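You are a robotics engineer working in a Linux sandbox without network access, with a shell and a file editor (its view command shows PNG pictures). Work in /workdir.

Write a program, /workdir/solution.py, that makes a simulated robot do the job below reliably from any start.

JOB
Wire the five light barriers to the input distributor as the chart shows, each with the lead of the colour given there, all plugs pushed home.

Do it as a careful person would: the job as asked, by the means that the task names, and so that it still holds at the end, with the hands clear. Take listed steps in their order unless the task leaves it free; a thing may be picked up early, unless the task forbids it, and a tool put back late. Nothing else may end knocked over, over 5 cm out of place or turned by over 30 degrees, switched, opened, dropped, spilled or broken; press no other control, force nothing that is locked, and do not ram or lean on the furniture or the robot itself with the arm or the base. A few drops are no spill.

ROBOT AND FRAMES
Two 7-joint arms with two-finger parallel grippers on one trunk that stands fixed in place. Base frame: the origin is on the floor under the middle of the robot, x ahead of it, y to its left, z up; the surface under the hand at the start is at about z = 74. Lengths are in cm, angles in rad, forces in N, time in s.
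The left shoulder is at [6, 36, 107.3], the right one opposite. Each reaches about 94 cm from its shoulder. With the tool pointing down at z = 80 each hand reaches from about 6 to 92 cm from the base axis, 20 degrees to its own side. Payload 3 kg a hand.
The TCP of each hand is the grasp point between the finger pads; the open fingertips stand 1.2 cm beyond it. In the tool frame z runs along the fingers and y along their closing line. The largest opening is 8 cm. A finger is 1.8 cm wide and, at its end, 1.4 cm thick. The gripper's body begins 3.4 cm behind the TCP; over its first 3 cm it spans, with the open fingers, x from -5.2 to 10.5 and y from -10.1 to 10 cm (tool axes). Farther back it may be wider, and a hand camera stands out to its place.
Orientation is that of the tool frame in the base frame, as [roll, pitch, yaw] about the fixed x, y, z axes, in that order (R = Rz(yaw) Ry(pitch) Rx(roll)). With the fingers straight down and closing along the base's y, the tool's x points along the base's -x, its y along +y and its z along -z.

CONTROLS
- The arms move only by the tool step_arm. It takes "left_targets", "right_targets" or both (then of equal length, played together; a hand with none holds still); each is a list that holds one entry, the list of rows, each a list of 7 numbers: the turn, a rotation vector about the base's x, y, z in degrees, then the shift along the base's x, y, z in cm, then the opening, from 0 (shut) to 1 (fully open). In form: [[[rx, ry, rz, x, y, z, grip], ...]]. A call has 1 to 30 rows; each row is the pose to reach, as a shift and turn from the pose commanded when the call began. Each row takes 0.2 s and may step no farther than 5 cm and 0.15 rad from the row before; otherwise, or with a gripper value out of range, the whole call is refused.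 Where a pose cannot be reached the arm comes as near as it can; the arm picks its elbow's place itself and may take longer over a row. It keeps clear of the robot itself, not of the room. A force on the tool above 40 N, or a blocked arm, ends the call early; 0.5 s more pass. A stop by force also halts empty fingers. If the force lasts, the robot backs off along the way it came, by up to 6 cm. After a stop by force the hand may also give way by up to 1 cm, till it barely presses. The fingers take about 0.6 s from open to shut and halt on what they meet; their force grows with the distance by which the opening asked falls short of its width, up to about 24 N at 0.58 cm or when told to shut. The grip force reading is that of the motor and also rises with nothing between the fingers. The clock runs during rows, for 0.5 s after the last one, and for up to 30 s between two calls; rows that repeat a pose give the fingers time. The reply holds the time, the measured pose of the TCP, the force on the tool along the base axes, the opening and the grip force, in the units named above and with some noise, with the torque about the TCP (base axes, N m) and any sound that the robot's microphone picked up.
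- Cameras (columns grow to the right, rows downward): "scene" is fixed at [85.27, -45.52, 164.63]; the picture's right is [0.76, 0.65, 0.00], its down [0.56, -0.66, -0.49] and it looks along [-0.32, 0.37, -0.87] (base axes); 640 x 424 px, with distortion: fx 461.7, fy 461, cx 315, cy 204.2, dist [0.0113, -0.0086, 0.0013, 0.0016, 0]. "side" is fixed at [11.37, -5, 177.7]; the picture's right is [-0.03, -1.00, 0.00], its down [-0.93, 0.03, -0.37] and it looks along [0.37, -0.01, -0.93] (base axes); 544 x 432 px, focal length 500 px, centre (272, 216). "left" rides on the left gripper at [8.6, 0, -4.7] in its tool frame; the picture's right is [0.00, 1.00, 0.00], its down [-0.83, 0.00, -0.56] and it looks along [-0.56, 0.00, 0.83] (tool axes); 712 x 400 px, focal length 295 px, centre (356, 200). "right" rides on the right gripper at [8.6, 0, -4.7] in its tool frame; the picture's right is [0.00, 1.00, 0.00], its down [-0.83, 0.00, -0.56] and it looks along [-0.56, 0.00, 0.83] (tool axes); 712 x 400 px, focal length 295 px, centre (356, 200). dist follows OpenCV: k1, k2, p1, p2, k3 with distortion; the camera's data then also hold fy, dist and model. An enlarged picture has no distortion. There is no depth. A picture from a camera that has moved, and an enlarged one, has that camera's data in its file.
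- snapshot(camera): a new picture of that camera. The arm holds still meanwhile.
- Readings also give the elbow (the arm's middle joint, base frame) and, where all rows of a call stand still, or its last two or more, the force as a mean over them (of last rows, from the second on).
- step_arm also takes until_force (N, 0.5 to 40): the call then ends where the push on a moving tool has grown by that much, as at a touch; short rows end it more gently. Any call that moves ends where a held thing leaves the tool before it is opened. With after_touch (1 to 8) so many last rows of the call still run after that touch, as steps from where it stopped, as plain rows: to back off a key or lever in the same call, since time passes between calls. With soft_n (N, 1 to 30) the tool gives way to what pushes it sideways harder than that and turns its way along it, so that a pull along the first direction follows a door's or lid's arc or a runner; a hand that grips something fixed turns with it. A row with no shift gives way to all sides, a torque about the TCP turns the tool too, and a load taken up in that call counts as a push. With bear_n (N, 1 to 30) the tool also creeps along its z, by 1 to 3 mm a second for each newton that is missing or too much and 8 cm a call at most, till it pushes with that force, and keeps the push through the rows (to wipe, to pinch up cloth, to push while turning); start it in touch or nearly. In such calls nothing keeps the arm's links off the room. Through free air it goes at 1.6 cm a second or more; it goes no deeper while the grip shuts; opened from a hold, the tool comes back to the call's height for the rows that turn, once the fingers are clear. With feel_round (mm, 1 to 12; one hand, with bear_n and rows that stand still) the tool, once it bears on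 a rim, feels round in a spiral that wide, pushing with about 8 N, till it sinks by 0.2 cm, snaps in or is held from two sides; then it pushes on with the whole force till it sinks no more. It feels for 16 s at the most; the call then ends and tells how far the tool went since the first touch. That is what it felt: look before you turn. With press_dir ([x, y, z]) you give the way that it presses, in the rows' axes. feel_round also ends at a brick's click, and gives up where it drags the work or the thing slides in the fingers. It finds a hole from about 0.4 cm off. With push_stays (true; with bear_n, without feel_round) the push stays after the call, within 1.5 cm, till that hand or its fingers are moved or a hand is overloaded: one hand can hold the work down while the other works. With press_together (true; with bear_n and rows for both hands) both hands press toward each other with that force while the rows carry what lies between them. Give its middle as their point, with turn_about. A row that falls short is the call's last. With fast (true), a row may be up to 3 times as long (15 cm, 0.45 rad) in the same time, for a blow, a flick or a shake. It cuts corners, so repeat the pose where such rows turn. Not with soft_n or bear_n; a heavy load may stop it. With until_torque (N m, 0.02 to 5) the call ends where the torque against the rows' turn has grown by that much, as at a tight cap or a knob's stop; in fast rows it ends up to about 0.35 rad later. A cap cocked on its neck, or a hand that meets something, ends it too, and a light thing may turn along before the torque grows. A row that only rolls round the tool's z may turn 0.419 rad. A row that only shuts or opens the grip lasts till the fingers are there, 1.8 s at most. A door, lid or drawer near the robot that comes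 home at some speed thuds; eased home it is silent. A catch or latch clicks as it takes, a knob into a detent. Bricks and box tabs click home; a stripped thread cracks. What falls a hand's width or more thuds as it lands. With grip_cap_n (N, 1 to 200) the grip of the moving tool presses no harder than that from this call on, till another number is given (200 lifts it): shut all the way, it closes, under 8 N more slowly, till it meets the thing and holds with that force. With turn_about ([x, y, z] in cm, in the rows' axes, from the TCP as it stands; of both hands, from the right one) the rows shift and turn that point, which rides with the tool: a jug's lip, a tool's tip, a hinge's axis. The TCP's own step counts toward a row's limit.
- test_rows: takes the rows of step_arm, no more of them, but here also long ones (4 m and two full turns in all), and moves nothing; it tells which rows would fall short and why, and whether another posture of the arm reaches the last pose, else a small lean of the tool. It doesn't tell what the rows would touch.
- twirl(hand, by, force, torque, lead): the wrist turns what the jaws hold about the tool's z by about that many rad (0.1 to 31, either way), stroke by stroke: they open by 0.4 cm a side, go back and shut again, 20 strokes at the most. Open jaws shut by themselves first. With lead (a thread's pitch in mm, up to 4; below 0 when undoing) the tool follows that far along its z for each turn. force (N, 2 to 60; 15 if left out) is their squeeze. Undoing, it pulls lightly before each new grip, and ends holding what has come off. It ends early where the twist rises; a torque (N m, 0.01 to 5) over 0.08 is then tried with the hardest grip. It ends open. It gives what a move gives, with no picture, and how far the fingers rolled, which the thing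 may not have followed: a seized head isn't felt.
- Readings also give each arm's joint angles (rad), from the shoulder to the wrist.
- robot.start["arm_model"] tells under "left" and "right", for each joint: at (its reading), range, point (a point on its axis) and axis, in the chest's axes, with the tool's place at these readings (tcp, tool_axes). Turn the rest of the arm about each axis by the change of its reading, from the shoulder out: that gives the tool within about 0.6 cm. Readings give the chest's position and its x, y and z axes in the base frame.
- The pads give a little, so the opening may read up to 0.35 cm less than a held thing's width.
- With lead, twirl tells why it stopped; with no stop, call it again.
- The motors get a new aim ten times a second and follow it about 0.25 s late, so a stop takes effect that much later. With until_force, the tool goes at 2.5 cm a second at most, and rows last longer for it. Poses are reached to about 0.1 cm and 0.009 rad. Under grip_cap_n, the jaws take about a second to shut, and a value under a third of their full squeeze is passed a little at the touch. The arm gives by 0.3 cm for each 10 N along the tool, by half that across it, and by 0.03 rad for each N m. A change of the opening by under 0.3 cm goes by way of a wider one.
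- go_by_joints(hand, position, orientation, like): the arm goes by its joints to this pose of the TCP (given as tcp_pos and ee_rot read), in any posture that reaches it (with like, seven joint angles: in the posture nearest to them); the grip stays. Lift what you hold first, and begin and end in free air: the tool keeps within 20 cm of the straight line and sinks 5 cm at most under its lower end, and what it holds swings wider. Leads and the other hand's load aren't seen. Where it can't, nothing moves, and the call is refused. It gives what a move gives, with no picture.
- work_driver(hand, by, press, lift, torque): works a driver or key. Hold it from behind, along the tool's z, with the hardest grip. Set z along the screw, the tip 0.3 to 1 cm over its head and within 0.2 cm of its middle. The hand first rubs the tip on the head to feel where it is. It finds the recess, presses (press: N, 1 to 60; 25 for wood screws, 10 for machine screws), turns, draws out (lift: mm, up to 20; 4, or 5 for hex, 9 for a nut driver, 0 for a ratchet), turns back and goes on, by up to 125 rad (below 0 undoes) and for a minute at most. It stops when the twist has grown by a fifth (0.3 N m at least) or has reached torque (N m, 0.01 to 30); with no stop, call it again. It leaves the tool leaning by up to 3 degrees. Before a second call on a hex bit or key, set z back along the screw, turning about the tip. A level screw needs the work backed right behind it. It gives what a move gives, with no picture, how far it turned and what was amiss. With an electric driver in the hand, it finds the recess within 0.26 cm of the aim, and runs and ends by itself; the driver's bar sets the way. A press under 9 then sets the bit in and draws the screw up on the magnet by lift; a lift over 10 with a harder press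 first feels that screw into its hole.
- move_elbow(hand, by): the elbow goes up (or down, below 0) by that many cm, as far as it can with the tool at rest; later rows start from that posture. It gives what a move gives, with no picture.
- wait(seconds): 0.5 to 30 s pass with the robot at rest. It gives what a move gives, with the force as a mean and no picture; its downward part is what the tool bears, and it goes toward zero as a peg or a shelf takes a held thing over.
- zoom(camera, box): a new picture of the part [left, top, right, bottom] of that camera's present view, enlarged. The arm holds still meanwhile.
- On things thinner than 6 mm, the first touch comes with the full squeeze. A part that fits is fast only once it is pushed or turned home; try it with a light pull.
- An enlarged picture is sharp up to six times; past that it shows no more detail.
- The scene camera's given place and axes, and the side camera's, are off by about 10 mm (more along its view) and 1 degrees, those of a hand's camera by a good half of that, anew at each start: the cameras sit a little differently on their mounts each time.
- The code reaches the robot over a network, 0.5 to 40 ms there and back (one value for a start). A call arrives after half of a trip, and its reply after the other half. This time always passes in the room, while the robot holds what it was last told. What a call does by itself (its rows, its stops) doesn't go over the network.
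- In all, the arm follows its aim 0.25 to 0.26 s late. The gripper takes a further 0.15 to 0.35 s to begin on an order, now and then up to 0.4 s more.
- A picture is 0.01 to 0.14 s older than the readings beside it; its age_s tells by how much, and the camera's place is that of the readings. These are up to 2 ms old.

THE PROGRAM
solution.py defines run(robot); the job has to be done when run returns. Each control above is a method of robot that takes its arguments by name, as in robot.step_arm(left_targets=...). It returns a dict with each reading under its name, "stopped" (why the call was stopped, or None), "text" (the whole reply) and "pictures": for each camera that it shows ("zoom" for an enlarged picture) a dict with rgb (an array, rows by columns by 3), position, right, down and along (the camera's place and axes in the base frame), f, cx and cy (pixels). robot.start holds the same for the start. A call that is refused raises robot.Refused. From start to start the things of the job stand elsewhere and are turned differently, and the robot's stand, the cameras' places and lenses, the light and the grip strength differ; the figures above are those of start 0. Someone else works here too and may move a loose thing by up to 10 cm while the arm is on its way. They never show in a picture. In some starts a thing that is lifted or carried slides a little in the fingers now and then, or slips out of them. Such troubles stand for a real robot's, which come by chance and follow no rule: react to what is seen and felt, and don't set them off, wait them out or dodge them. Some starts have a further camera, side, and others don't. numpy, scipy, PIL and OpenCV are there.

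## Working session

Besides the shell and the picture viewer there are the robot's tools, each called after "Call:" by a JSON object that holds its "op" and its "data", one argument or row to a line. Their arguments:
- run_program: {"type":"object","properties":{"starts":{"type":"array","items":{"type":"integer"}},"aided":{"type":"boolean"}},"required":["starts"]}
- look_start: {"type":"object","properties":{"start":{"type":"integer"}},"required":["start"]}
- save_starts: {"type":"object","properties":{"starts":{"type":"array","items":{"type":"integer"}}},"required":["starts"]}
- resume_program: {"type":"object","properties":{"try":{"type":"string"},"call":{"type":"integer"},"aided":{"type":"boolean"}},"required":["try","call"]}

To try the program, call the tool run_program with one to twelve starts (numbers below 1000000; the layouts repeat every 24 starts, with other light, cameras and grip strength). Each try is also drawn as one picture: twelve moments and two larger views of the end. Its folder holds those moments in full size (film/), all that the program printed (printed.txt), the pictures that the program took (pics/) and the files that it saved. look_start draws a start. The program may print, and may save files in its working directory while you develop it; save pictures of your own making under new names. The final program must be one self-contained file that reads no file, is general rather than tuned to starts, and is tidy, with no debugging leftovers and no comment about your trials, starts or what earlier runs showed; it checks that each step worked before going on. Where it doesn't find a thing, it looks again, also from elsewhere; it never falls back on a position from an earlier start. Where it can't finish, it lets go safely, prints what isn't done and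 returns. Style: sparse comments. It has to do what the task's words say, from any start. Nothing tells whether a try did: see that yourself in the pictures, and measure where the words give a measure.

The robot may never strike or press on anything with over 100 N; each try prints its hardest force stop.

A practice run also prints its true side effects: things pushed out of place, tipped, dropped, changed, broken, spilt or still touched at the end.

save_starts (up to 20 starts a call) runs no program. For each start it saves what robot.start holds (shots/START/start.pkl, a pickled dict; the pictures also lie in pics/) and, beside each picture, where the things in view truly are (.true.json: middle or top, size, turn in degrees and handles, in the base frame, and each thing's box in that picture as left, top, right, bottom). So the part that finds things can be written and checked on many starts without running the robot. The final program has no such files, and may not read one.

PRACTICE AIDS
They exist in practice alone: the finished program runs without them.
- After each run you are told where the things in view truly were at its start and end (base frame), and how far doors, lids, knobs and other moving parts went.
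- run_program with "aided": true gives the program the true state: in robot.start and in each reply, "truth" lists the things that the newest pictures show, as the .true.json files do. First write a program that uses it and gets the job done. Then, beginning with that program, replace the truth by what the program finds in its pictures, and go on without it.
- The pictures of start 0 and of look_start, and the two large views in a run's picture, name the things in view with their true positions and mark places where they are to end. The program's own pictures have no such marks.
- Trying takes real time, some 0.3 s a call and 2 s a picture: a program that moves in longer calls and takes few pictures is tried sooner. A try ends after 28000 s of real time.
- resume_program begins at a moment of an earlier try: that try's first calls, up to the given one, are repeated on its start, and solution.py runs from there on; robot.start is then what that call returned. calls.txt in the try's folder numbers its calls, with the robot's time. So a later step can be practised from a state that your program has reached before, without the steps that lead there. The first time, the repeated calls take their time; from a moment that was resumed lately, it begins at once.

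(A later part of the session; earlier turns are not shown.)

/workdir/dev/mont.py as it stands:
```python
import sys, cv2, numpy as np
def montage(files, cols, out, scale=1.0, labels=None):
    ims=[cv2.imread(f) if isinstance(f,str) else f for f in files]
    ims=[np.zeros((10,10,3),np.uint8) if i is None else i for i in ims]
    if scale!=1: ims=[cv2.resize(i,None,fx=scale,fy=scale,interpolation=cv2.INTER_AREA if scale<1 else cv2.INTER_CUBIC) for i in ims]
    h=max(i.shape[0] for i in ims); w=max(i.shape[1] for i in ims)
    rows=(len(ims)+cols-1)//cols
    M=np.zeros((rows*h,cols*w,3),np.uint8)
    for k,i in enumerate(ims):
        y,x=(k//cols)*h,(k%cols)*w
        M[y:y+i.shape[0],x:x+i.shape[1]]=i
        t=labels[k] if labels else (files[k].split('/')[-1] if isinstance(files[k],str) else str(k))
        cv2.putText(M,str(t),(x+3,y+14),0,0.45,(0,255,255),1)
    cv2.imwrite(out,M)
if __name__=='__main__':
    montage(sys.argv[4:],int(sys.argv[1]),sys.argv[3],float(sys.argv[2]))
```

View /workdir/view/a.png

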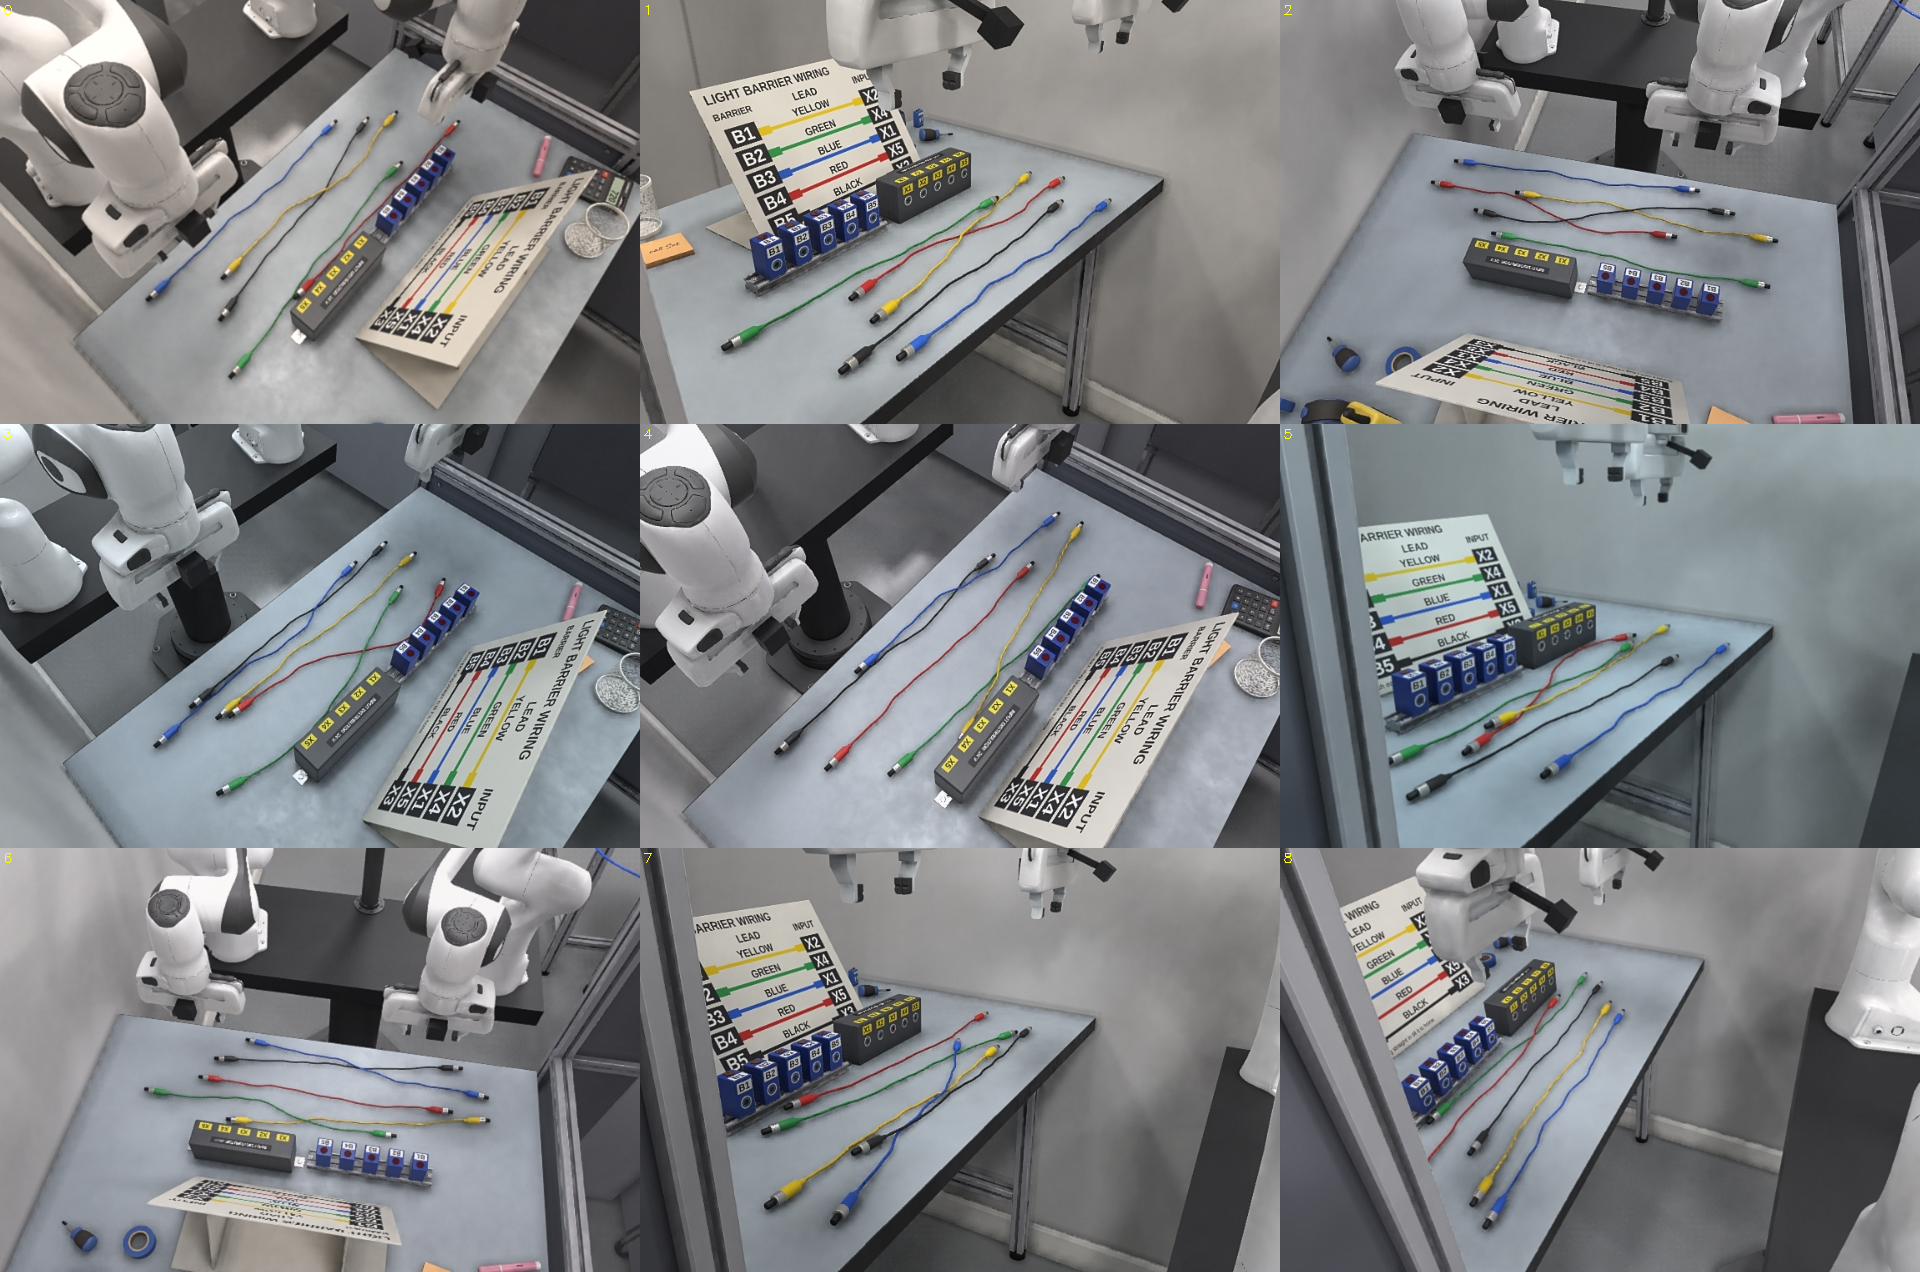

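View /workdir/view/b.png

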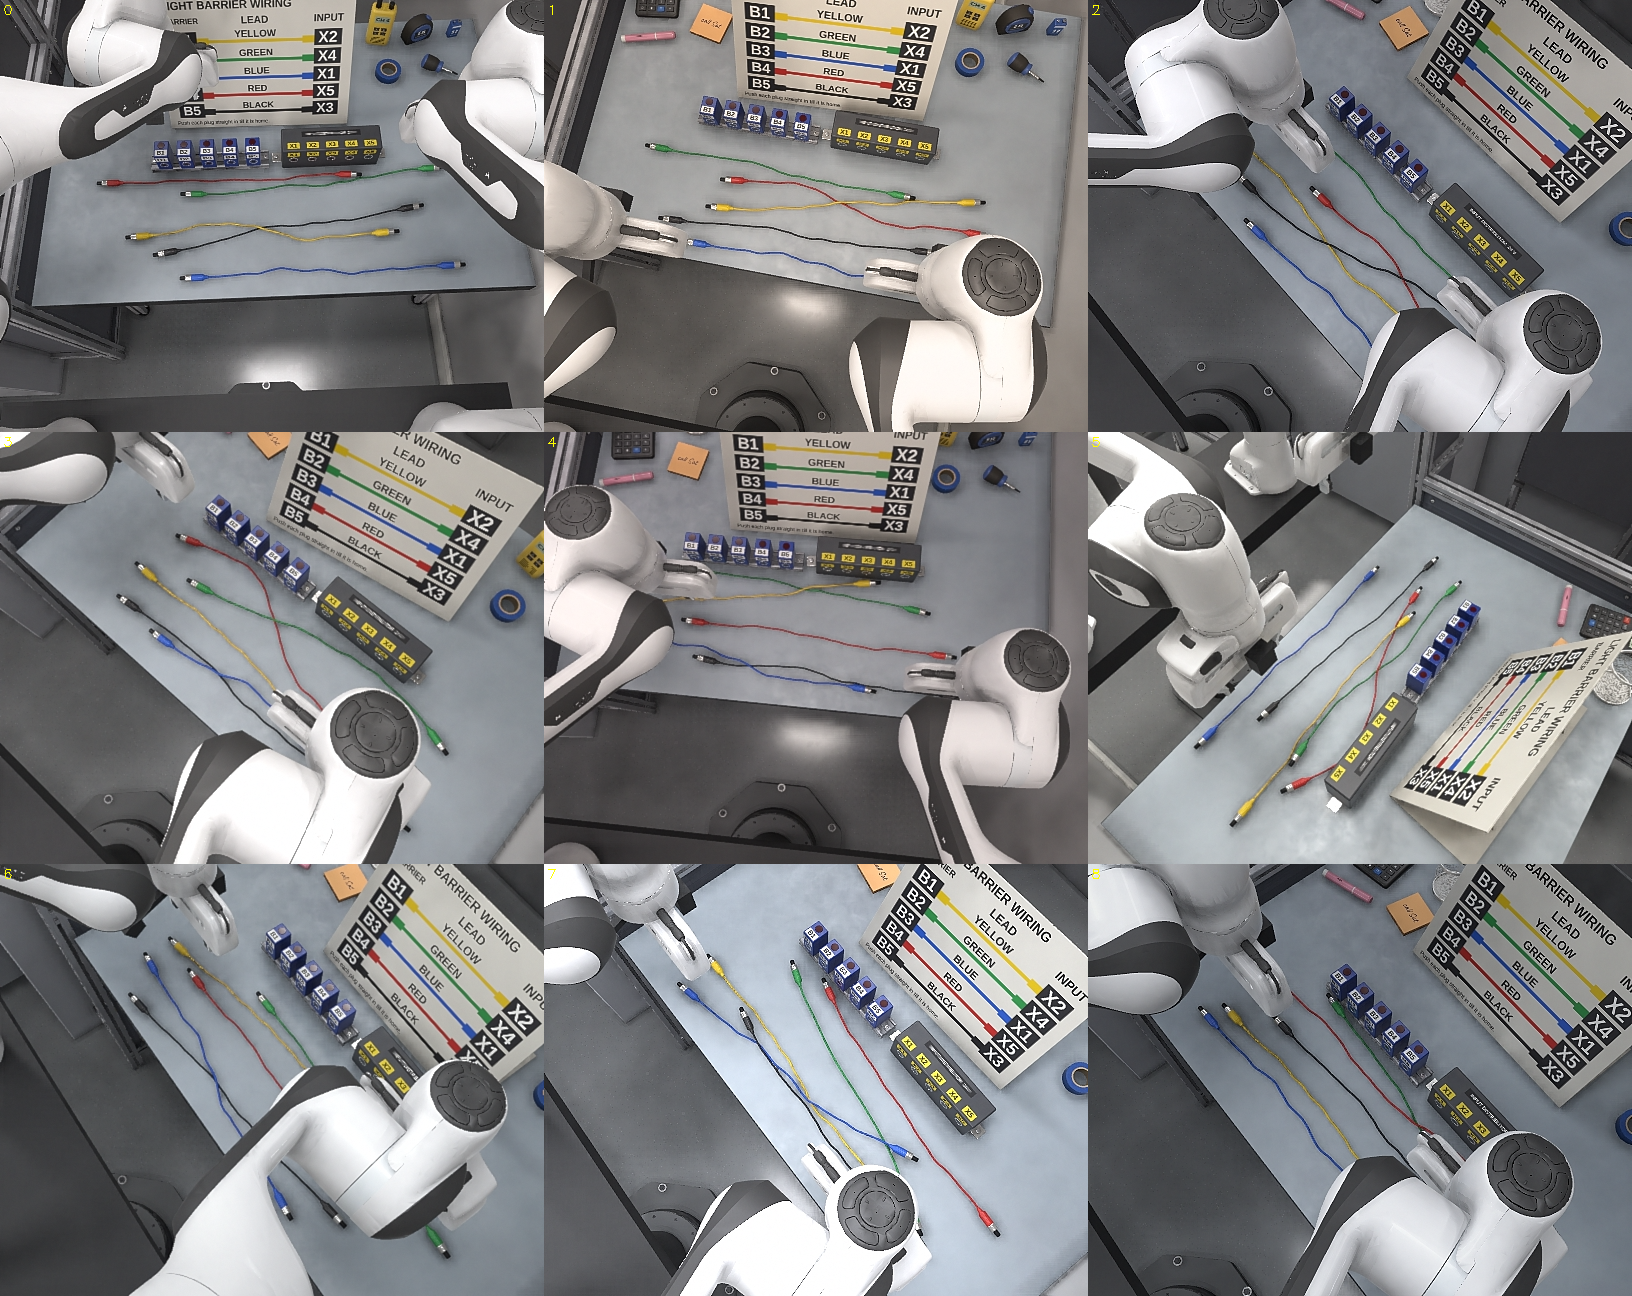

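```bash
cd /workdir; python3 - <<'E'
import sys,os,json; sys.path.insert(0,'dev')
from mont import montage
import pickle, numpy as np
L=[i for i in range(9,28)]
montage([f'shots/{i}/pics/000_scene.png' for i in L[:16]],4,'view/a.png',0.75,labels=L)
for i in range(28):
    d=pickle.load(open(f'shots/{i}/start.pkl','rb'))
    T=json.load(open(f'shots/{i}/pics/000_scene.true.json'))['things']
    print(i,list(d['pictures']),d['left_tcp_pos'],d['right_tcp_pos'],d['chest position'], 'scene',d['pictures']['scene']['position'], d['pictures']['scene']['rgb'].shape, d['pictures']['left']['rgb'].shape,d['pictures']['left']['f'],d['pictures']['right']['f'])
    print('    ',[(t['name'][:3],t['centre'][:2]) for t in T if 'plug' in t['name']],[(t['centre'],t['yaw'],t['foot_top_z']) for t in T if 'chart' in t['name']], set(t['name'] for t in T if 'plug' not in t['name'] and 'lead' not in t['name']))
E
```

```text
0 ['scene', 'right', 'left', 'side'] [66.38, 13.51, 102.66] [51.83, -34.97, 106.13] [0.0, -0.01, 107.3] scene [ 85.27 -45.52 164.63] (424, 640, 3) (400, 712, 3) 294.6 294.6
     [('yel', [49.5, 24.9]), ('yel', [48.2, -29.6]), ('gre', [59.2, 13.2]), ('gre', [63.3, -41.9]), ('blu', [39.7, 12.7]), ('blu', [40.2, -42.6]), ('red', [62.8, 32.4]), ('red', [62.5, -22.9]), ('bla', [45.5, 18.7]), ('bla', [53.8, -35.8])] [([86.1, -2.7, 87.3], -91.0, [74.0, 100.5])] {'wiring chart'}
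1 ['scene', 'right', 'left', 'side'] [50.12, 17.63, 110.2] [51.07, -26.59, 108.38] [-0.01, -0.01, 107.31] scene [ 10.76  60.2  125.37] (424, 640, 3) (400, 712, 3) 294.6 294.6
     [('yel', [62.3, 14.0]), ('yel', [73.4, -40.1]), ('gre', [73.0, 30.3]), ('gre', [72.1, -25.0]), ('blu', [53.8, 17.2]), ('blu', [53.8, -38.1]), ('red', [68.8, 12.3]), ('red', [66.7, -42.2]), ('bla', [57.8, 23.5]), ('bla', [60.9, -31.7])] [] set()
2 ['scene', 'right', 'left', 'side'] [60.54, 16.85, 104.44] [61.36, -25.13, 101.7] [-0.01, 0.0, 107.29] scene [112.65  11.63 161.47] (424, 640, 3) (400, 712, 3) 294.6 294.6
     [('yel', [58.4, 35.6]), ('yel', [58.0, -19.5]), ('gre', [69.6, 34.2]), ('gre', [69.8, -21.1]), ('blu', [48.6, 17.8]), ('blu', [51.9, -37.4]), ('red', [62.1, 14.2]), ('red', [59.4, -40.3]), ('bla', [53.3, 26.2]), ('bla', [64.9, -27.2])] [] set()
3 ['scene', 'right', 'left', 'side'] [64.23, 23.44, 107.73] [51.6, -22.82, 104.36] [-0.0, 0.0, 107.31] scene [ 97.52 -40.07 158.91] (424, 640, 3) (400, 712, 3) 294.6 294.6
     [('yel', [59.4, 28.5]), ('yel', [58.7, -26.8]), ('gre', [64.1, 18.2]), ('gre', [70.5, -35.6]), ('blu', [51.5, 16.4]), ('blu', [54.8, -38.3]), ('red', [70.0, 26.8]), ('red', [60.3, -24.9]), ('bla', [52.4, 26.3]), ('bla', [53.2, -29.0])] [] set()
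4 ['scene', 'right', 'left', 'side'] [59.8, 15.99, 103.8] [49.05, -33.84, 101.24] [-0.01, -0.0, 107.29] scene [ 89.64 -45.17 162.97] (424, 640, 3) (400, 712, 3) 294.6 294.6
     [('yel', [64.1, 35.0]), ('yel', [73.8, -19.5]), ('gre', [74.2, 24.2]), ('gre', [68.5, -30.9]), ('blu', [57.8, 34.2]), ('blu', [50.2, -20.3]), ('red', [61.5, 18.2]), ('red', [59.1, -37.0]), ('bla', [53.3, 14.6]), ('bla', [50.2, -40.5])] [] set()
5 ['scene', 'right', 'left', 'side'] [49.54, 15.47, 110.27] [60.55, -21.12, 105.07] [0.01, 0.0, 107.3] scene [ 13.27  72.97 111.98] (424, 640, 3) (400, 712, 3) 294.6 294.6
     [('yel', [65.4, 17.8]), ('yel', [65.1, -37.4]), ('gre', [69.5, 32.4]), ('gre', [66.2, -22.5]), ('blu', [50.6, 23.9]), ('blu', [48.8, -31.3]), ('red', [63.2, 25.0]), ('red', [69.6, -27.6]), ('bla', [60.8, 35.6]), ('bla', [55.1, -19.4])] [] set()
6 ['scene', 'right', 'left', 'side'] [49.36, 16.8, 103.15] [51.36, -29.57, 101.66] [-0.01, -0.0, 107.3] scene [117.38   5.21 194.17] (424, 640, 3) (400, 712, 3) 294.6 294.6
     [('yel', [51.5, 32.4]), ('yel', [60.4, -22.1]), ('gre', [58.5, 11.6]), ('gre', [56.1, -43.0]), ('blu', [44.8, 32.2]), ('blu', [38.3, -22.6]), ('red', [50.3, 24.0]), ('red', [50.6, -31.3]), ('bla', [38.2, 26.1]), ('bla', [44.5, -28.9])] [([84.5, -6.6, 87.3], -90.0, [74.0, 100.5])] {'wiring chart'}
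7 ['scene', 'right', 'left', 'side'] [50.42, 23.78, 109.7] [48.0, -22.57, 102.72] [0.01, 0.01, 107.3] scene [ 13.98  73.29 115.01] (424, 640, 3) (400, 712, 3) 294.6 294.6
     [('yel', [58.2, 34.4]), ('yel', [56.5, -20.8]), ('gre', [70.5, 22.6]), ('gre', [57.5, -31.1]), ('blu', [50.3, 32.9]), ('blu', [64.1, -20.3]), ('red', [73.4, 15.3]), ('red', [68.0, -39.7]), ('bla', [56.3, 20.5]), ('bla', [54.9, -34.7])] [] set()
8 ['scene', 'right', 'left', 'side'] [57.41, 20.5, 107.53] [59.92, -22.03, 102.09] [0.01, 0.01, 107.29] scene [ 22.72  68.72 136.14] (424, 640, 3) (400, 712, 3) 294.6 294.6
     [('yel', [57.4, 34.4]), ('yel', [60.0, -20.8]), ('gre', [74.2, 23.4]), ('gre', [71.3, -31.7]), ('blu', [53.6, 36.7]), ('blu', [55.8, -18.5]), ('red', [68.7, 36.0]), ('red', [72.8, -19.0]), ('bla', [63.6, 26.5]), ('bla', [65.8, -28.8])] [] set()
9 ['scene', 'right', 'left', 'side'] [51.31, 15.02, 104.92] [39.69, -33.12, 106.5] [0.0, 0.02, 107.31] scene [ 14.9   59.94 110.77] (424, 640, 3) (400, 712, 3) 294.6 294.6
     [('yel', [53.8, 8.6]), ('yel', [54.9, -46.7]), ('gre', [64.0, 6.7]), ('gre', [65.7, -48.6]), ('blu', [43.9, 16.9]), ('blu', [48.7, -38.0]), ('red', [60.0, 4.6]), ('red', [47.9, -49.1]), ('bla', [56.8, 16.2]), ('bla', [46.9, -37.6])] [] set()
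10 ['scene', 'right', 'left', 'side'] [64.02, 24.13, 110.28] [52.44, -24.61, 109.85] [-0.0, 0.01, 107.31] scene [106.31  39.21 155.16] (424, 640, 3) (400, 712, 3) 294.6 294.6
     [('yel', [58.3, 24.0]), ('yel', [58.6, -31.3]), ('gre', [65.2, 16.6]), ('gre', [65.1, -38.7]), ('blu', [55.1, 36.2]), ('blu', [51.0, -18.8]), ('red', [70.9, 27.5]), ('red', [61.9, -26.8]), ('bla', [51.3, 27.4]), ('bla', [55.1, -27.7])] [] set()
11 ['scene', 'right', 'left', 'side'] [67.38, 16.27, 106.88] [61.24, -29.77, 109.49] [0.01, -0.01, 107.29] scene [114.71 -27.62 158.31] (424, 640, 3) (400, 712, 3) 294.6 294.6
     [('yel', [65.0, 32.2]), ('yel', [58.5, -22.7]), ('gre', [70.7, 19.7]), ('gre', [71.8, -35.6]), ('blu', [50.0, 24.2]), ('blu', [49.3, -31.1]), ('red', [65.2, 11.8]), ('red', [66.8, -43.5]), ('bla', [54.5, 11.1]), ('bla', [57.5, -44.1])] [] set()
12 ['scene', 'right', 'left', 'side'] [59.01, 23.02, 104.12] [57.1, -27.9, 102.57] [0.01, 0.01, 107.3] scene [ 24.32  70.71 108.51] (424, 640, 3) (400, 712, 3) 294.6 294.6
     [('yel', [62.7, 29.0]), ('yel', [63.5, -26.2]), ('gre', [73.2, 11.7]), ('gre', [74.2, -43.3]), ('blu', [54.3, 29.0]), ('blu', [55.0, -26.3]), ('red', [68.3, 12.5]), ('red', [78.8, -41.8]), ('bla', [58.7, 16.2]), ('bla', [63.8, -38.8])] [] set()
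13 ['scene', 'right', 'left', 'side'] [54.26, 23.37, 103.35] [53.66, -23.12, 110.21] [0.0, 0.01, 107.32] scene [ 16.22  59.67 151.38] (424, 640, 3) (400, 712, 3) 294.6 294.6
     [('yel', [50.5, 35.5]), ('yel', [49.5, -19.3]), ('gre', [65.0, 32.5]), ('gre', [55.8, -21.0]), ('blu', [41.4, 35.1]), ('blu', [41.8, -20.2]), ('red', [59.9, 18.9]), ('red', [60.4, -36.1]), ('bla', [51.7, 28.4]), ('bla', [47.7, -25.8])] [] set()
14 ['scene', 'right', 'left', 'side'] [47.94, 7.53, 102.1] [48.43, -27.49, 101.55] [-0.0, 0.01, 107.3] scene [106.85 -49.32 153.96] (424, 640, 3) (400, 712, 3) 294.6 294.6
     [('yel', [66.6, 6.6]), ('yel', [61.7, -48.3]), ('gre', [69.1, 24.9]), ('gre', [64.9, -30.1]), ('blu', [52.4, 24.3]), ('blu', [46.4, -30.7]), ('red', [64.7, 17.2]), ('red', [55.9, -36.6]), ('bla', [59.2, 17.2]), ('bla', [50.6, -37.4])] [] set()
15 ['scene', 'right', 'left', 'side'] [47.82, 8.08, 104.17] [52.16, -33.4, 102.14] [0.0, 0.01, 107.29] scene [ 27.3   56.9  139.02] (424, 640, 3) (400, 712, 3) 294.6 294.6
     [('yel', [64.2, 28.2]), ('yel', [77.0, -25.4]), ('gre', [73.0, 6.8]), ('gre', [68.6, -47.9]), ('blu', [55.8, 25.2]), ('blu', [54.5, -30.1]), ('red', [66.7, 9.9]), ('red', [64.8, -45.3]), ('bla', [70.2, 28.1]), ('bla', [61.0, -26.3])] [] set()
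16 ['scene', 'right', 'left', 'side'] [62.55, 20.72, 106.04] [54.22, -32.56, 106.83] [-0.02, 0.0, 107.29] scene [ 14.43  61.49 140.17] (424, 640, 3) (400, 712, 3) 294.6 294.6
     [('yel', [55.4, 30.3]), ('yel', [59.9, -24.8]), ('gre', [63.5, 29.9]), ('gre', [72.6, -24.2]), ('blu', [50.6, 28.6]), ('blu', [48.5, -26.6]), ('red', [61.5, 15.0]), ('red', [74.4, -38.7]), ('bla', [69.7, 21.1]), ('bla', [65.9, -33.5])] [] set()
17 ['scene', 'right', 'left', 'side'] [60.38, 26.36, 102.74] [62.22, -28.32, 105.49] [-0.02, 0.0, 107.29] scene [ 10.89  60.55 137.55] (424, 640, 3) (400, 712, 3) 294.6 294.6
     [('yel', [62.3, 33.1]), ('yel', [57.0, -21.8]), ('gre', [67.6, 31.9]), ('gre', [52.5, -18.8]), ('blu', [52.2, 38.6]), ('blu', [49.5, -16.6]), ('red', [62.9, 21.6]), ('red', [68.6, -33.4]), ('bla', [56.3, 19.4]), ('bla', [60.8, -35.6])] [] set()
18 ['scene', 'right', 'left', 'side'] [60.48, 18.81, 105.65] [51.95, -21.88, 109.55] [-0.01, 0.01, 107.29] scene [  9.84  67.56 108.66] (424, 640, 3) (400, 712, 3) 294.6 294.6
     [('yel', [58.7, 32.6]), ('yel', [59.4, -22.6]), ('gre', [70.5, 30.1]), ('gre', [70.3, -25.2]), ('blu', [54.9, 33.0]), ('blu', [49.3, -22.0]), ('red', [64.2, 30.2]), ('red', [65.5, -25.1]), ('bla', [52.1, 21.6]), ('bla', [59.7, -33.2])] [] set()
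19 ['scene', 'right', 'left', 'side'] [52.99, 12.01, 107.66] [54.42, -27.95, 104.51] [0.01, 0.0, 107.3] scene [ 21.36  63.47 118.7 ] (424, 640, 3) (400, 712, 3) 294.6 294.6
     [('yel', [64.0, 12.0]), ('yel', [61.9, -42.9]), ('gre', [74.3, 20.4]), ('gre', [78.2, -34.8]), ('blu', [61.5, 28.2]), ('blu', [54.4, -26.3]), ('red', [67.1, 10.0]), ('red', [55.9, -43.9]), ('bla', [56.7, 20.1]), ('bla', [61.9, -33.6])] [] set()
20 ['scene', 'right', 'left', 'side'] [62.38, 23.16, 109.84] [47.3, -23.71, 104.85] [-0.01, 0.01, 107.28] scene [  4.97  67.91 106.94] (424, 640, 3) (400, 712, 3) 294.6 294.6
     [('yel', [59.3, 35.3]), ('yel', [73.0, -15.1]), ('gre', [66.3, 34.4]), ('gre', [70.9, -20.0]), ('blu', [49.2, 28.7]), ('blu', [49.7, -26.6]), ('red', [63.4, 22.4]), ('red', [76.0, -31.4]), ('bla', [55.5, 21.8]), ('bla', [62.3, -33.1])] [] set()
21 ['scene', 'right', 'left', 'side'] [64.37, 17.92, 109.13] [48.18, -28.51, 111.87] [0.01, 0.01, 107.29] scene [107.66 -16.32 161.16] (424, 640, 3) (400, 712, 3) 294.6 294.6
     [('yel', [56.6, 34.2]), ('yel', [53.1, -21.0]), ('gre', [65.9, 31.5]), ('gre', [63.1, -23.5]), ('blu', [48.5, 38.8]), ('blu', [43.8, -16.3]), ('red', [64.5, 20.7]), ('red', [64.5, -34.5]), ('bla', [45.8, 19.9]), ('bla', [51.3, -35.2])] [] set()
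22 ['scene', 'right', 'left', 'side'] [47.96, 18.54, 107.42] [52.36, -28.76, 109.04] [0.01, -0.0, 107.3] scene [ 12.85  66.7  118.84] (424, 640, 3) (400, 712, 3) 294.6 294.6
     [('yel', [57.5, 18.2]), ('yel', [60.0, -37.1]), ('gre', [73.5, 32.9]), ('gre', [67.4, -22.0]), ('blu', [49.3, 17.5]), ('blu', [55.2, -37.5]), ('red', [62.9, 19.2]), ('red', [66.4, -36.0]), ('bla', [55.2, 28.7]), ('bla', [55.2, -26.3])] [] set()
23 ['scene', 'right', 'left', 'side'] [64.25, 23.98, 103.03] [55.62, -26.79, 110.86] [0.01, 0.01, 107.31] scene [ 98.24 -41.02 159.55] (424, 640, 3) (400, 712, 3) 294.6 294.6
     [('yel', [58.9, 24.8]), ('yel', [58.3, -30.5]), ('gre', [72.2, 21.0]), ('gre', [71.0, -34.0]), ('blu', [48.0, 30.2]), ('blu', [48.5, -25.1]), ('red', [74.3, 34.6]), ('red', [73.3, -17.0]), ('bla', [55.1, 29.7]), ('bla', [53.7, -25.6])] [] set()
24 ['scene', 'right', 'left', 'side'] [57.67, 12.64, 105.91] [44.8, -25.05, 104.19] [-0.0, -0.02, 107.3] scene [ 12.46  58.47 149.36] (424, 640, 3) (400, 712, 3) 294.6 294.6
     [('yel', [49.5, 24.9]), ('yel', [48.2, -29.6]), ('gre', [59.2, 13.2]), ('gre', [63.3, -41.9]), ('blu', [39.7, 12.7]), ('blu', [40.2, -42.6]), ('red', [62.8, 32.4]), ('red', [62.5, -22.9]), ('bla', [45.5, 18.7]), ('bla', [53.8, -35.8])] [([86.1, -2.7, 87.3], -91.0, [74.0, 100.5])] {'wiring chart'}
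25 ['scene', 'right', 'left', 'side'] [61.78, 17.54, 110.88] [55.21, -32.04, 102.1] [0.02, 0.0, 107.3] scene [ 15.11  65.57 119.61] (424, 640, 3) (400, 712, 3) 294.6 294.6
     [('yel', [62.3, 14.1]), ('yel', [73.4, -40.1]), ('gre', [73.0, 30.3]), ('gre', [72.1, -25.0]), ('blu', [53.8, 17.2]), ('blu', [53.8, -38.1]), ('red', [68.8, 12.3]), ('red', [66.7, -42.2]), ('bla', [57.8, 23.5]), ('bla', [60.9, -31.7])] [] set()
26 ['scene', 'right', 'left', 'side'] [53.66, 26.91, 107.49] [57.97, -20.42, 105.35] [0.02, 0.0, 107.29] scene [ 13.52  70.73 113.42] (424, 640, 3) (400, 712, 3) 294.6 294.6
     [('yel', [58.4, 35.6]), ('yel', [58.0, -19.5]), ('gre', [69.6, 34.2]), ('gre', [69.8, -21.1]), ('blu', [48.6, 17.8]), ('blu', [51.9, -37.4]), ('red', [62.1, 14.2]), ('red', [59.4, -40.3]), ('bla', [53.3, 26.2]), ('bla', [64.9, -27.2])] [] set()
27 ['scene', 'right', 'left', 'side'] [60.08, 22.14, 106.0] [56.54, -24.72, 105.97] [0.03, -0.02, 107.31] scene [ 22.04  70.51 107.42] (424, 640, 3) (400, 712, 3) 294.6 294.6
     [('yel', [59.4, 28.5]), ('yel', [58.7, -26.8]), ('gre', [64.1, 18.2]), ('gre', [70.5, -35.6]), ('blu', [51.5, 16.4]), ('blu', [54.8, -38.3]), ('red', [70.0, 26.8]), ('red', [60.3, -24.9]), ('bla', [52.4, 26.3]), ('bla', [53.2, -29.0])] [] set()
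```

View /workdir/view/a.png

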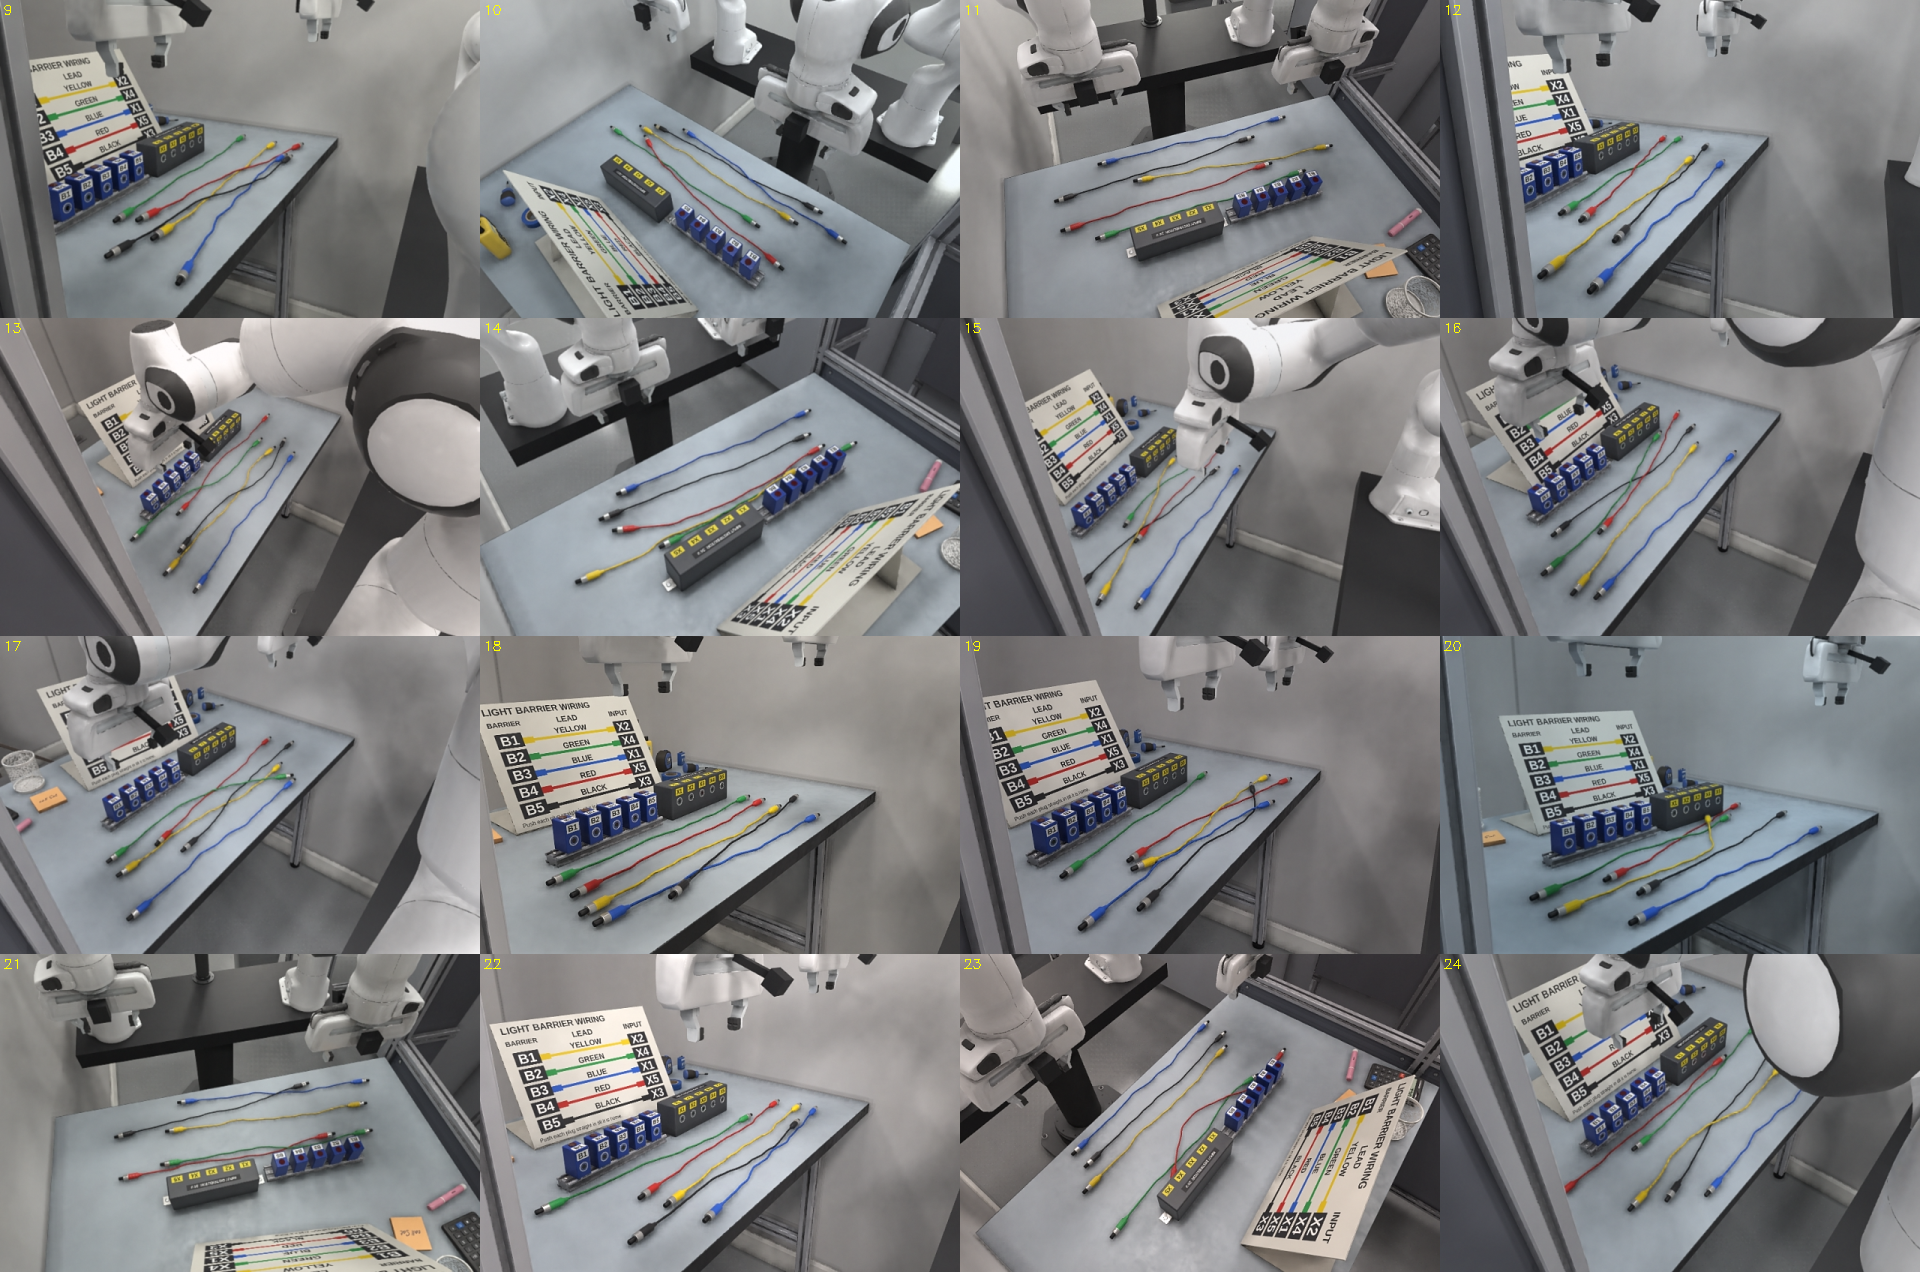

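```bash
cd /workdir; cat > dev/base.py <<'E'
import math
import numpy as np
import cv2
from scipy.spatial.transform import Rotation as Rot

DOWN = np.diag([-1.0, 1.0, -1.0])
def Rz(a): return Rot.from_euler('z', a, degrees=True).as_matrix()
def Ry(a): return Rot.from_euler('y', a, degrees=True).as_matrix()
def Rx(a): return Rot.from_euler('x', a, degrees=True).as_matrix()

class Arm:
    def __init__(s, robot, name):
        s.robot, s.name = robot, name
        s.last = robot.start
        s.p = np.array(robot.start[name + '_tcp_pos'], float)
        s.R = Rot.from_euler('xyz', robot.start[name + '_ee_rot']).as_matrix()
        s.g = min(1.0, robot.start[name + '_grip_width'] / 8)
    def rows(s, p, R, g, step=4.0, ang=0.13):
        rv = Rot.from_matrix(R @ s.R.T).as_rotvec()
        d = p - s.p
        n = max(1, math.ceil(np.linalg.norm(d) / step), math.ceil(np.linalg.norm(rv) / ang))
        return [[*np.degrees(rv * k / n), *(d * k / n), g] for k in range(1, n + 1)]
    def go(s, p=None, R=None, g=None, step=4.0, hold=0, **kw):
        p = s.p if p is None else np.array(p, float)
        R = s.R if R is None else R
        g = s.g if g is None else g
        rows = s.rows(p, R, g, step)
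        rows += [rows[-1]] * hold
        rows = [[float(v) for v in r] for r in rows]
        r = s.robot.step_arm(**{s.name + '_targets': [rows]}, **kw)
        s.last = r; s.g = g
        if r['stopped']:
            s.p = np.array(r[s.name + '_tcp_pos'], float)
            s.R = Rot.from_euler('xyz', r[s.name + '_ee_rot']).as_matrix()
        else:
            s.p, s.R = p, R
        return r
E
cat dev/base.py > solution.py; cat >> solution.py <<'E'

def run(robot):
    L, Rr = Arm(robot,'left'), Arm(robot,'right')
    r = L.go([55, 8, 92], DOWN)
    print(r['text']); print(list(r['pictures']))
    r = L.go([60, 8, 82], DOWN, g=1)
    print(r['text'])
    r = robot.snapshot(camera='left'); print(r['text'])
    r = robot.zoom(camera='left', box=[256,100,456,220]); print(r['text'])
    print({k:(v if k!='rgb' else v.shape) for k,v in r['pictures']['zoom'].items()})
    r = L.go([58, 8, 82], Ry(-25)@DOWN, g=1)
    r = robot.snapshot(camera='left')
    r = robot.zoom(camera='left', box=[256,100,456,220])
    r = L.go([51, 24, 82], DOWN, g=1)
    r = robot.snapshot(camera='left')
    r = robot.zoom(camera='left', box=[256,140,456,300])
    r = Rr.go([58, -16, 90], DOWN, g=1)
    r = Rr.go([60, -16, 82], DOWN, g=1)
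    r = robot.snapshot(camera='right')
    r = robot.zoom(camera='right', box=[256,100,456,220])
    r = robot.snapshot(camera='side')
    r = robot.snapshot(camera='scene')
E
```

```text
(no output)
```

Call:
{"op": "run_program", "data": {
  "starts": [0],
  "aided": true
}}

```text
start 0: the program ran to its end; ended at 10 s after 16 calls; force stops 0; side effects: none; picture: runs/003_start0/film.png
truly, at the start (base frame, cm): yellow lead middle [49.6, -2.3, 74.4]; yellow plug middle [49.5, 24.9, 74.7], turned 3.0 degrees; yellow plug middle [48.2, -29.6, 74.7], turned -178.0 degrees; green lead middle [60.8, -14.4, 74.3]; green plug middle [59.2, 13.2, 74.7], turned -3.0 degrees; green plug middle [63.3, -41.9, 74.7], turned -178.0 degrees; blue lead middle [40.1, -14.9, 74.3]; blue plug middle [39.7, 12.7, 74.7], turned 0.0 degrees; blue plug middle [40.2, -42.6, 74.7], turned -180.0 degrees; red lead middle [62.6, 4.7, 74.3]; red plug middle [62.8, 32.4, 74.7], turned 179.0 degrees; red plug middle [62.5, -22.9, 74.7], turned -3.0 degrees; black lead middle [50.2, -8.4, 74.3]; black plug middle [45.5, 18.7, 74.7], turned 9.0 degrees; black plug middle [53.8, -35.8, 74.7], turned -171.0 degrees; wiring chart middle [86.1, -2.7, 87.3], turned -91.0 degrees
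truly, at the end (base frame, cm): yellow lead middle [49.6, -2.3, 74.4]; yellow plug middle [49.5, 24.9, 74.7], turned 3.0 degrees; yellow plug middle [48.2, -29.6, 74.7], turned -178.0 degrees; green lead middle [60.8, -14.4, 74.3]; green plug middle [59.2, 13.2, 74.7], turned -3.0 degrees; green plug middle [63.3, -41.9, 74.7], turned -178.0 degrees; blue lead middle [40.1, -14.9, 74.3]; blue plug middle [39.7, 12.7, 74.7], turned 0.0 degrees; blue plug middle [40.2, -42.6, 74.7], turned -180.0 degrees; red lead middle [62.6, 4.7, 74.3]; red plug middle [62.8, 32.4, 74.7], turned 179.0 degrees; red plug middle [62.5, -22.9, 74.7], turned -3.0 degrees; black lead middle [50.2, -8.4, 74.3]; black plug middle [45.5, 18.7, 74.7], turned 9.0 degrees; black plug middle [53.8, -35.8, 74.7], turned -171.0 degrees; wiring chart middle [86.1, -2.7, 87.3], turned -91.0 degrees
clock: 1.6
left_tcp_pos: [54.95, 8.0, 91.96]
left_ee_rot: [3.141, 0.002, -3.14]
left_ft_force: [-0.4, 0.3, -0.6]
left_torque: [-0.02, -0.03, 0.0]
left_grip_width: 8.01
left_grip_force: 0.0
left_joint angles: [0.422, 0.253, 0.099, 2.162, -0.038, 0.726, 0.548]
left_elbow: [20.37, 28.41, 135.74]
right_tcp_pos: [51.84, -34.95, 106.12]
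right_ee_rot: [3.142, 0.0, -3.141]
right_ft_force: [0.5, 0.8, -0.1]
right_torque: [-0.04, 0.07, 0.02]
right_grip_width: 8.03
right_grip_force: 0.0
right_joint angles: [0.003, -0.255, 0.017, 2.377, 0.005, 1.019, 0.017]
right_elbow: [6.11, -35.79, 139.8]
left joints allow a turn about the tool's z of: [4.712, -1.571]
chest position: [0.01, 0.01, 107.3]
chest axes: [[1.0, 0.0, -0.0001], [0.0, 1.0, -0.0002], [0.0001, 0.0002, 1.0]]
[]
clock: 2.9
left_tcp_pos: [59.72, 8.07, 81.98]
left_ee_rot: [3.141, -0.002, -3.141]
left_ft_force: [-0.3, 0.5, -0.8]
left_torque: [0.01, 0.02, 0.0]
left_grip_width: 8.01
left_grip_force: 0.1
left_joint angles: [0.407, 0.548, 0.072, 2.004, -0.066, 0.593, 0.524]
left_elbow: [27.45, 26.32, 130.16]
right_tcp_pos: [51.84, -34.98, 106.12]
right_ee_rot: [3.142, 0.0, -3.141]
right_ft_force: [0.6, -0.9, -0.4]
right_torque: [-0.02, 0.0, 0.02]
right_grip_width: 8.03
right_grip_force: 0.0
right_joint angles: [0.003, -0.255, 0.017, 2.377, 0.005, 1.018, 0.017]
right_elbow: [6.07, -35.95, 140.09]
left joints allow a turn about the tool's z of: [4.712, -2.269]
chest position: [0.01, -0.01, 107.3]
chest axes: [[1.0, 0.0, -0.0001], [0.0, 1.0, 0.0], [0.0001, 0.0, 1.0]]
taken
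3.33 times; it has an f, cx and cy of its own
{'position': array([51.04,  8.09, 86.69]), 'right': array([1.9e-03, 1.0e+00, 7.0e-04]), 'down': array([ 0.827 , -0.0018,  0.5623]), 'along': array([ 5.623e-01, -5.000e-04, -8.270e-01]), 'f': 982.1, 'cx': 356.0, 'cy': 333.3, 'age_s': 0.025, 'rgb': (400, 712, 3)}
```

```bash
cd /workdir; ls -R runs/003_start0 | head -60; cat runs/003_start0/calls.txt; python3 dev/mont.py 2 1 view/a.png runs/003_start0/pics/*_{left,zoom,right}*.png
```

```text
runs/003_start0:
calls.txt
film
film.png
pics
printed.txt
solution.py

runs/003_start0/film:
00_0s.png
01_0s.png
02_6s.png
03_6s.png
04_6s.png
05_6s.png
06_10s.png
07_10s.png
08_10s.png
09_10s.png
10_10s.png
11_10s.png

runs/003_start0/pics:
000_left.json
000_left.png
000_right.json
000_right.png
000_scene.json
000_scene.png
000_side.json
000_side.png
003_left.json
003_left.png
004_zoom.json
004_zoom.png
006_left.json
006_left.png
007_zoom.json
007_zoom.png
010_left.json
010_left.png
011_zoom.json
011_zoom.png
014_right.json
014_right.png
015_zoom.json
015_zoom.png
016_side.json
016_side.png
017_scene.json
017_scene.png
1 1.6 s step_arm
2 2.9 s step_arm
3 2.9 s snapshot
4 2.9 s zoom
5 4.3 s step_arm
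6 4.3 s snapshot
7 4.4 s zoom
8 6.1 s step_arm
9 6.2 s snapshot
10 6.2 s zoom
11 8.2 s step_arm
12 9.3 s step_arm
13 9.3 s snapshot
14 9.4 s zoom
15 9.4 s snapshot
16 9.5 s snapshot
```

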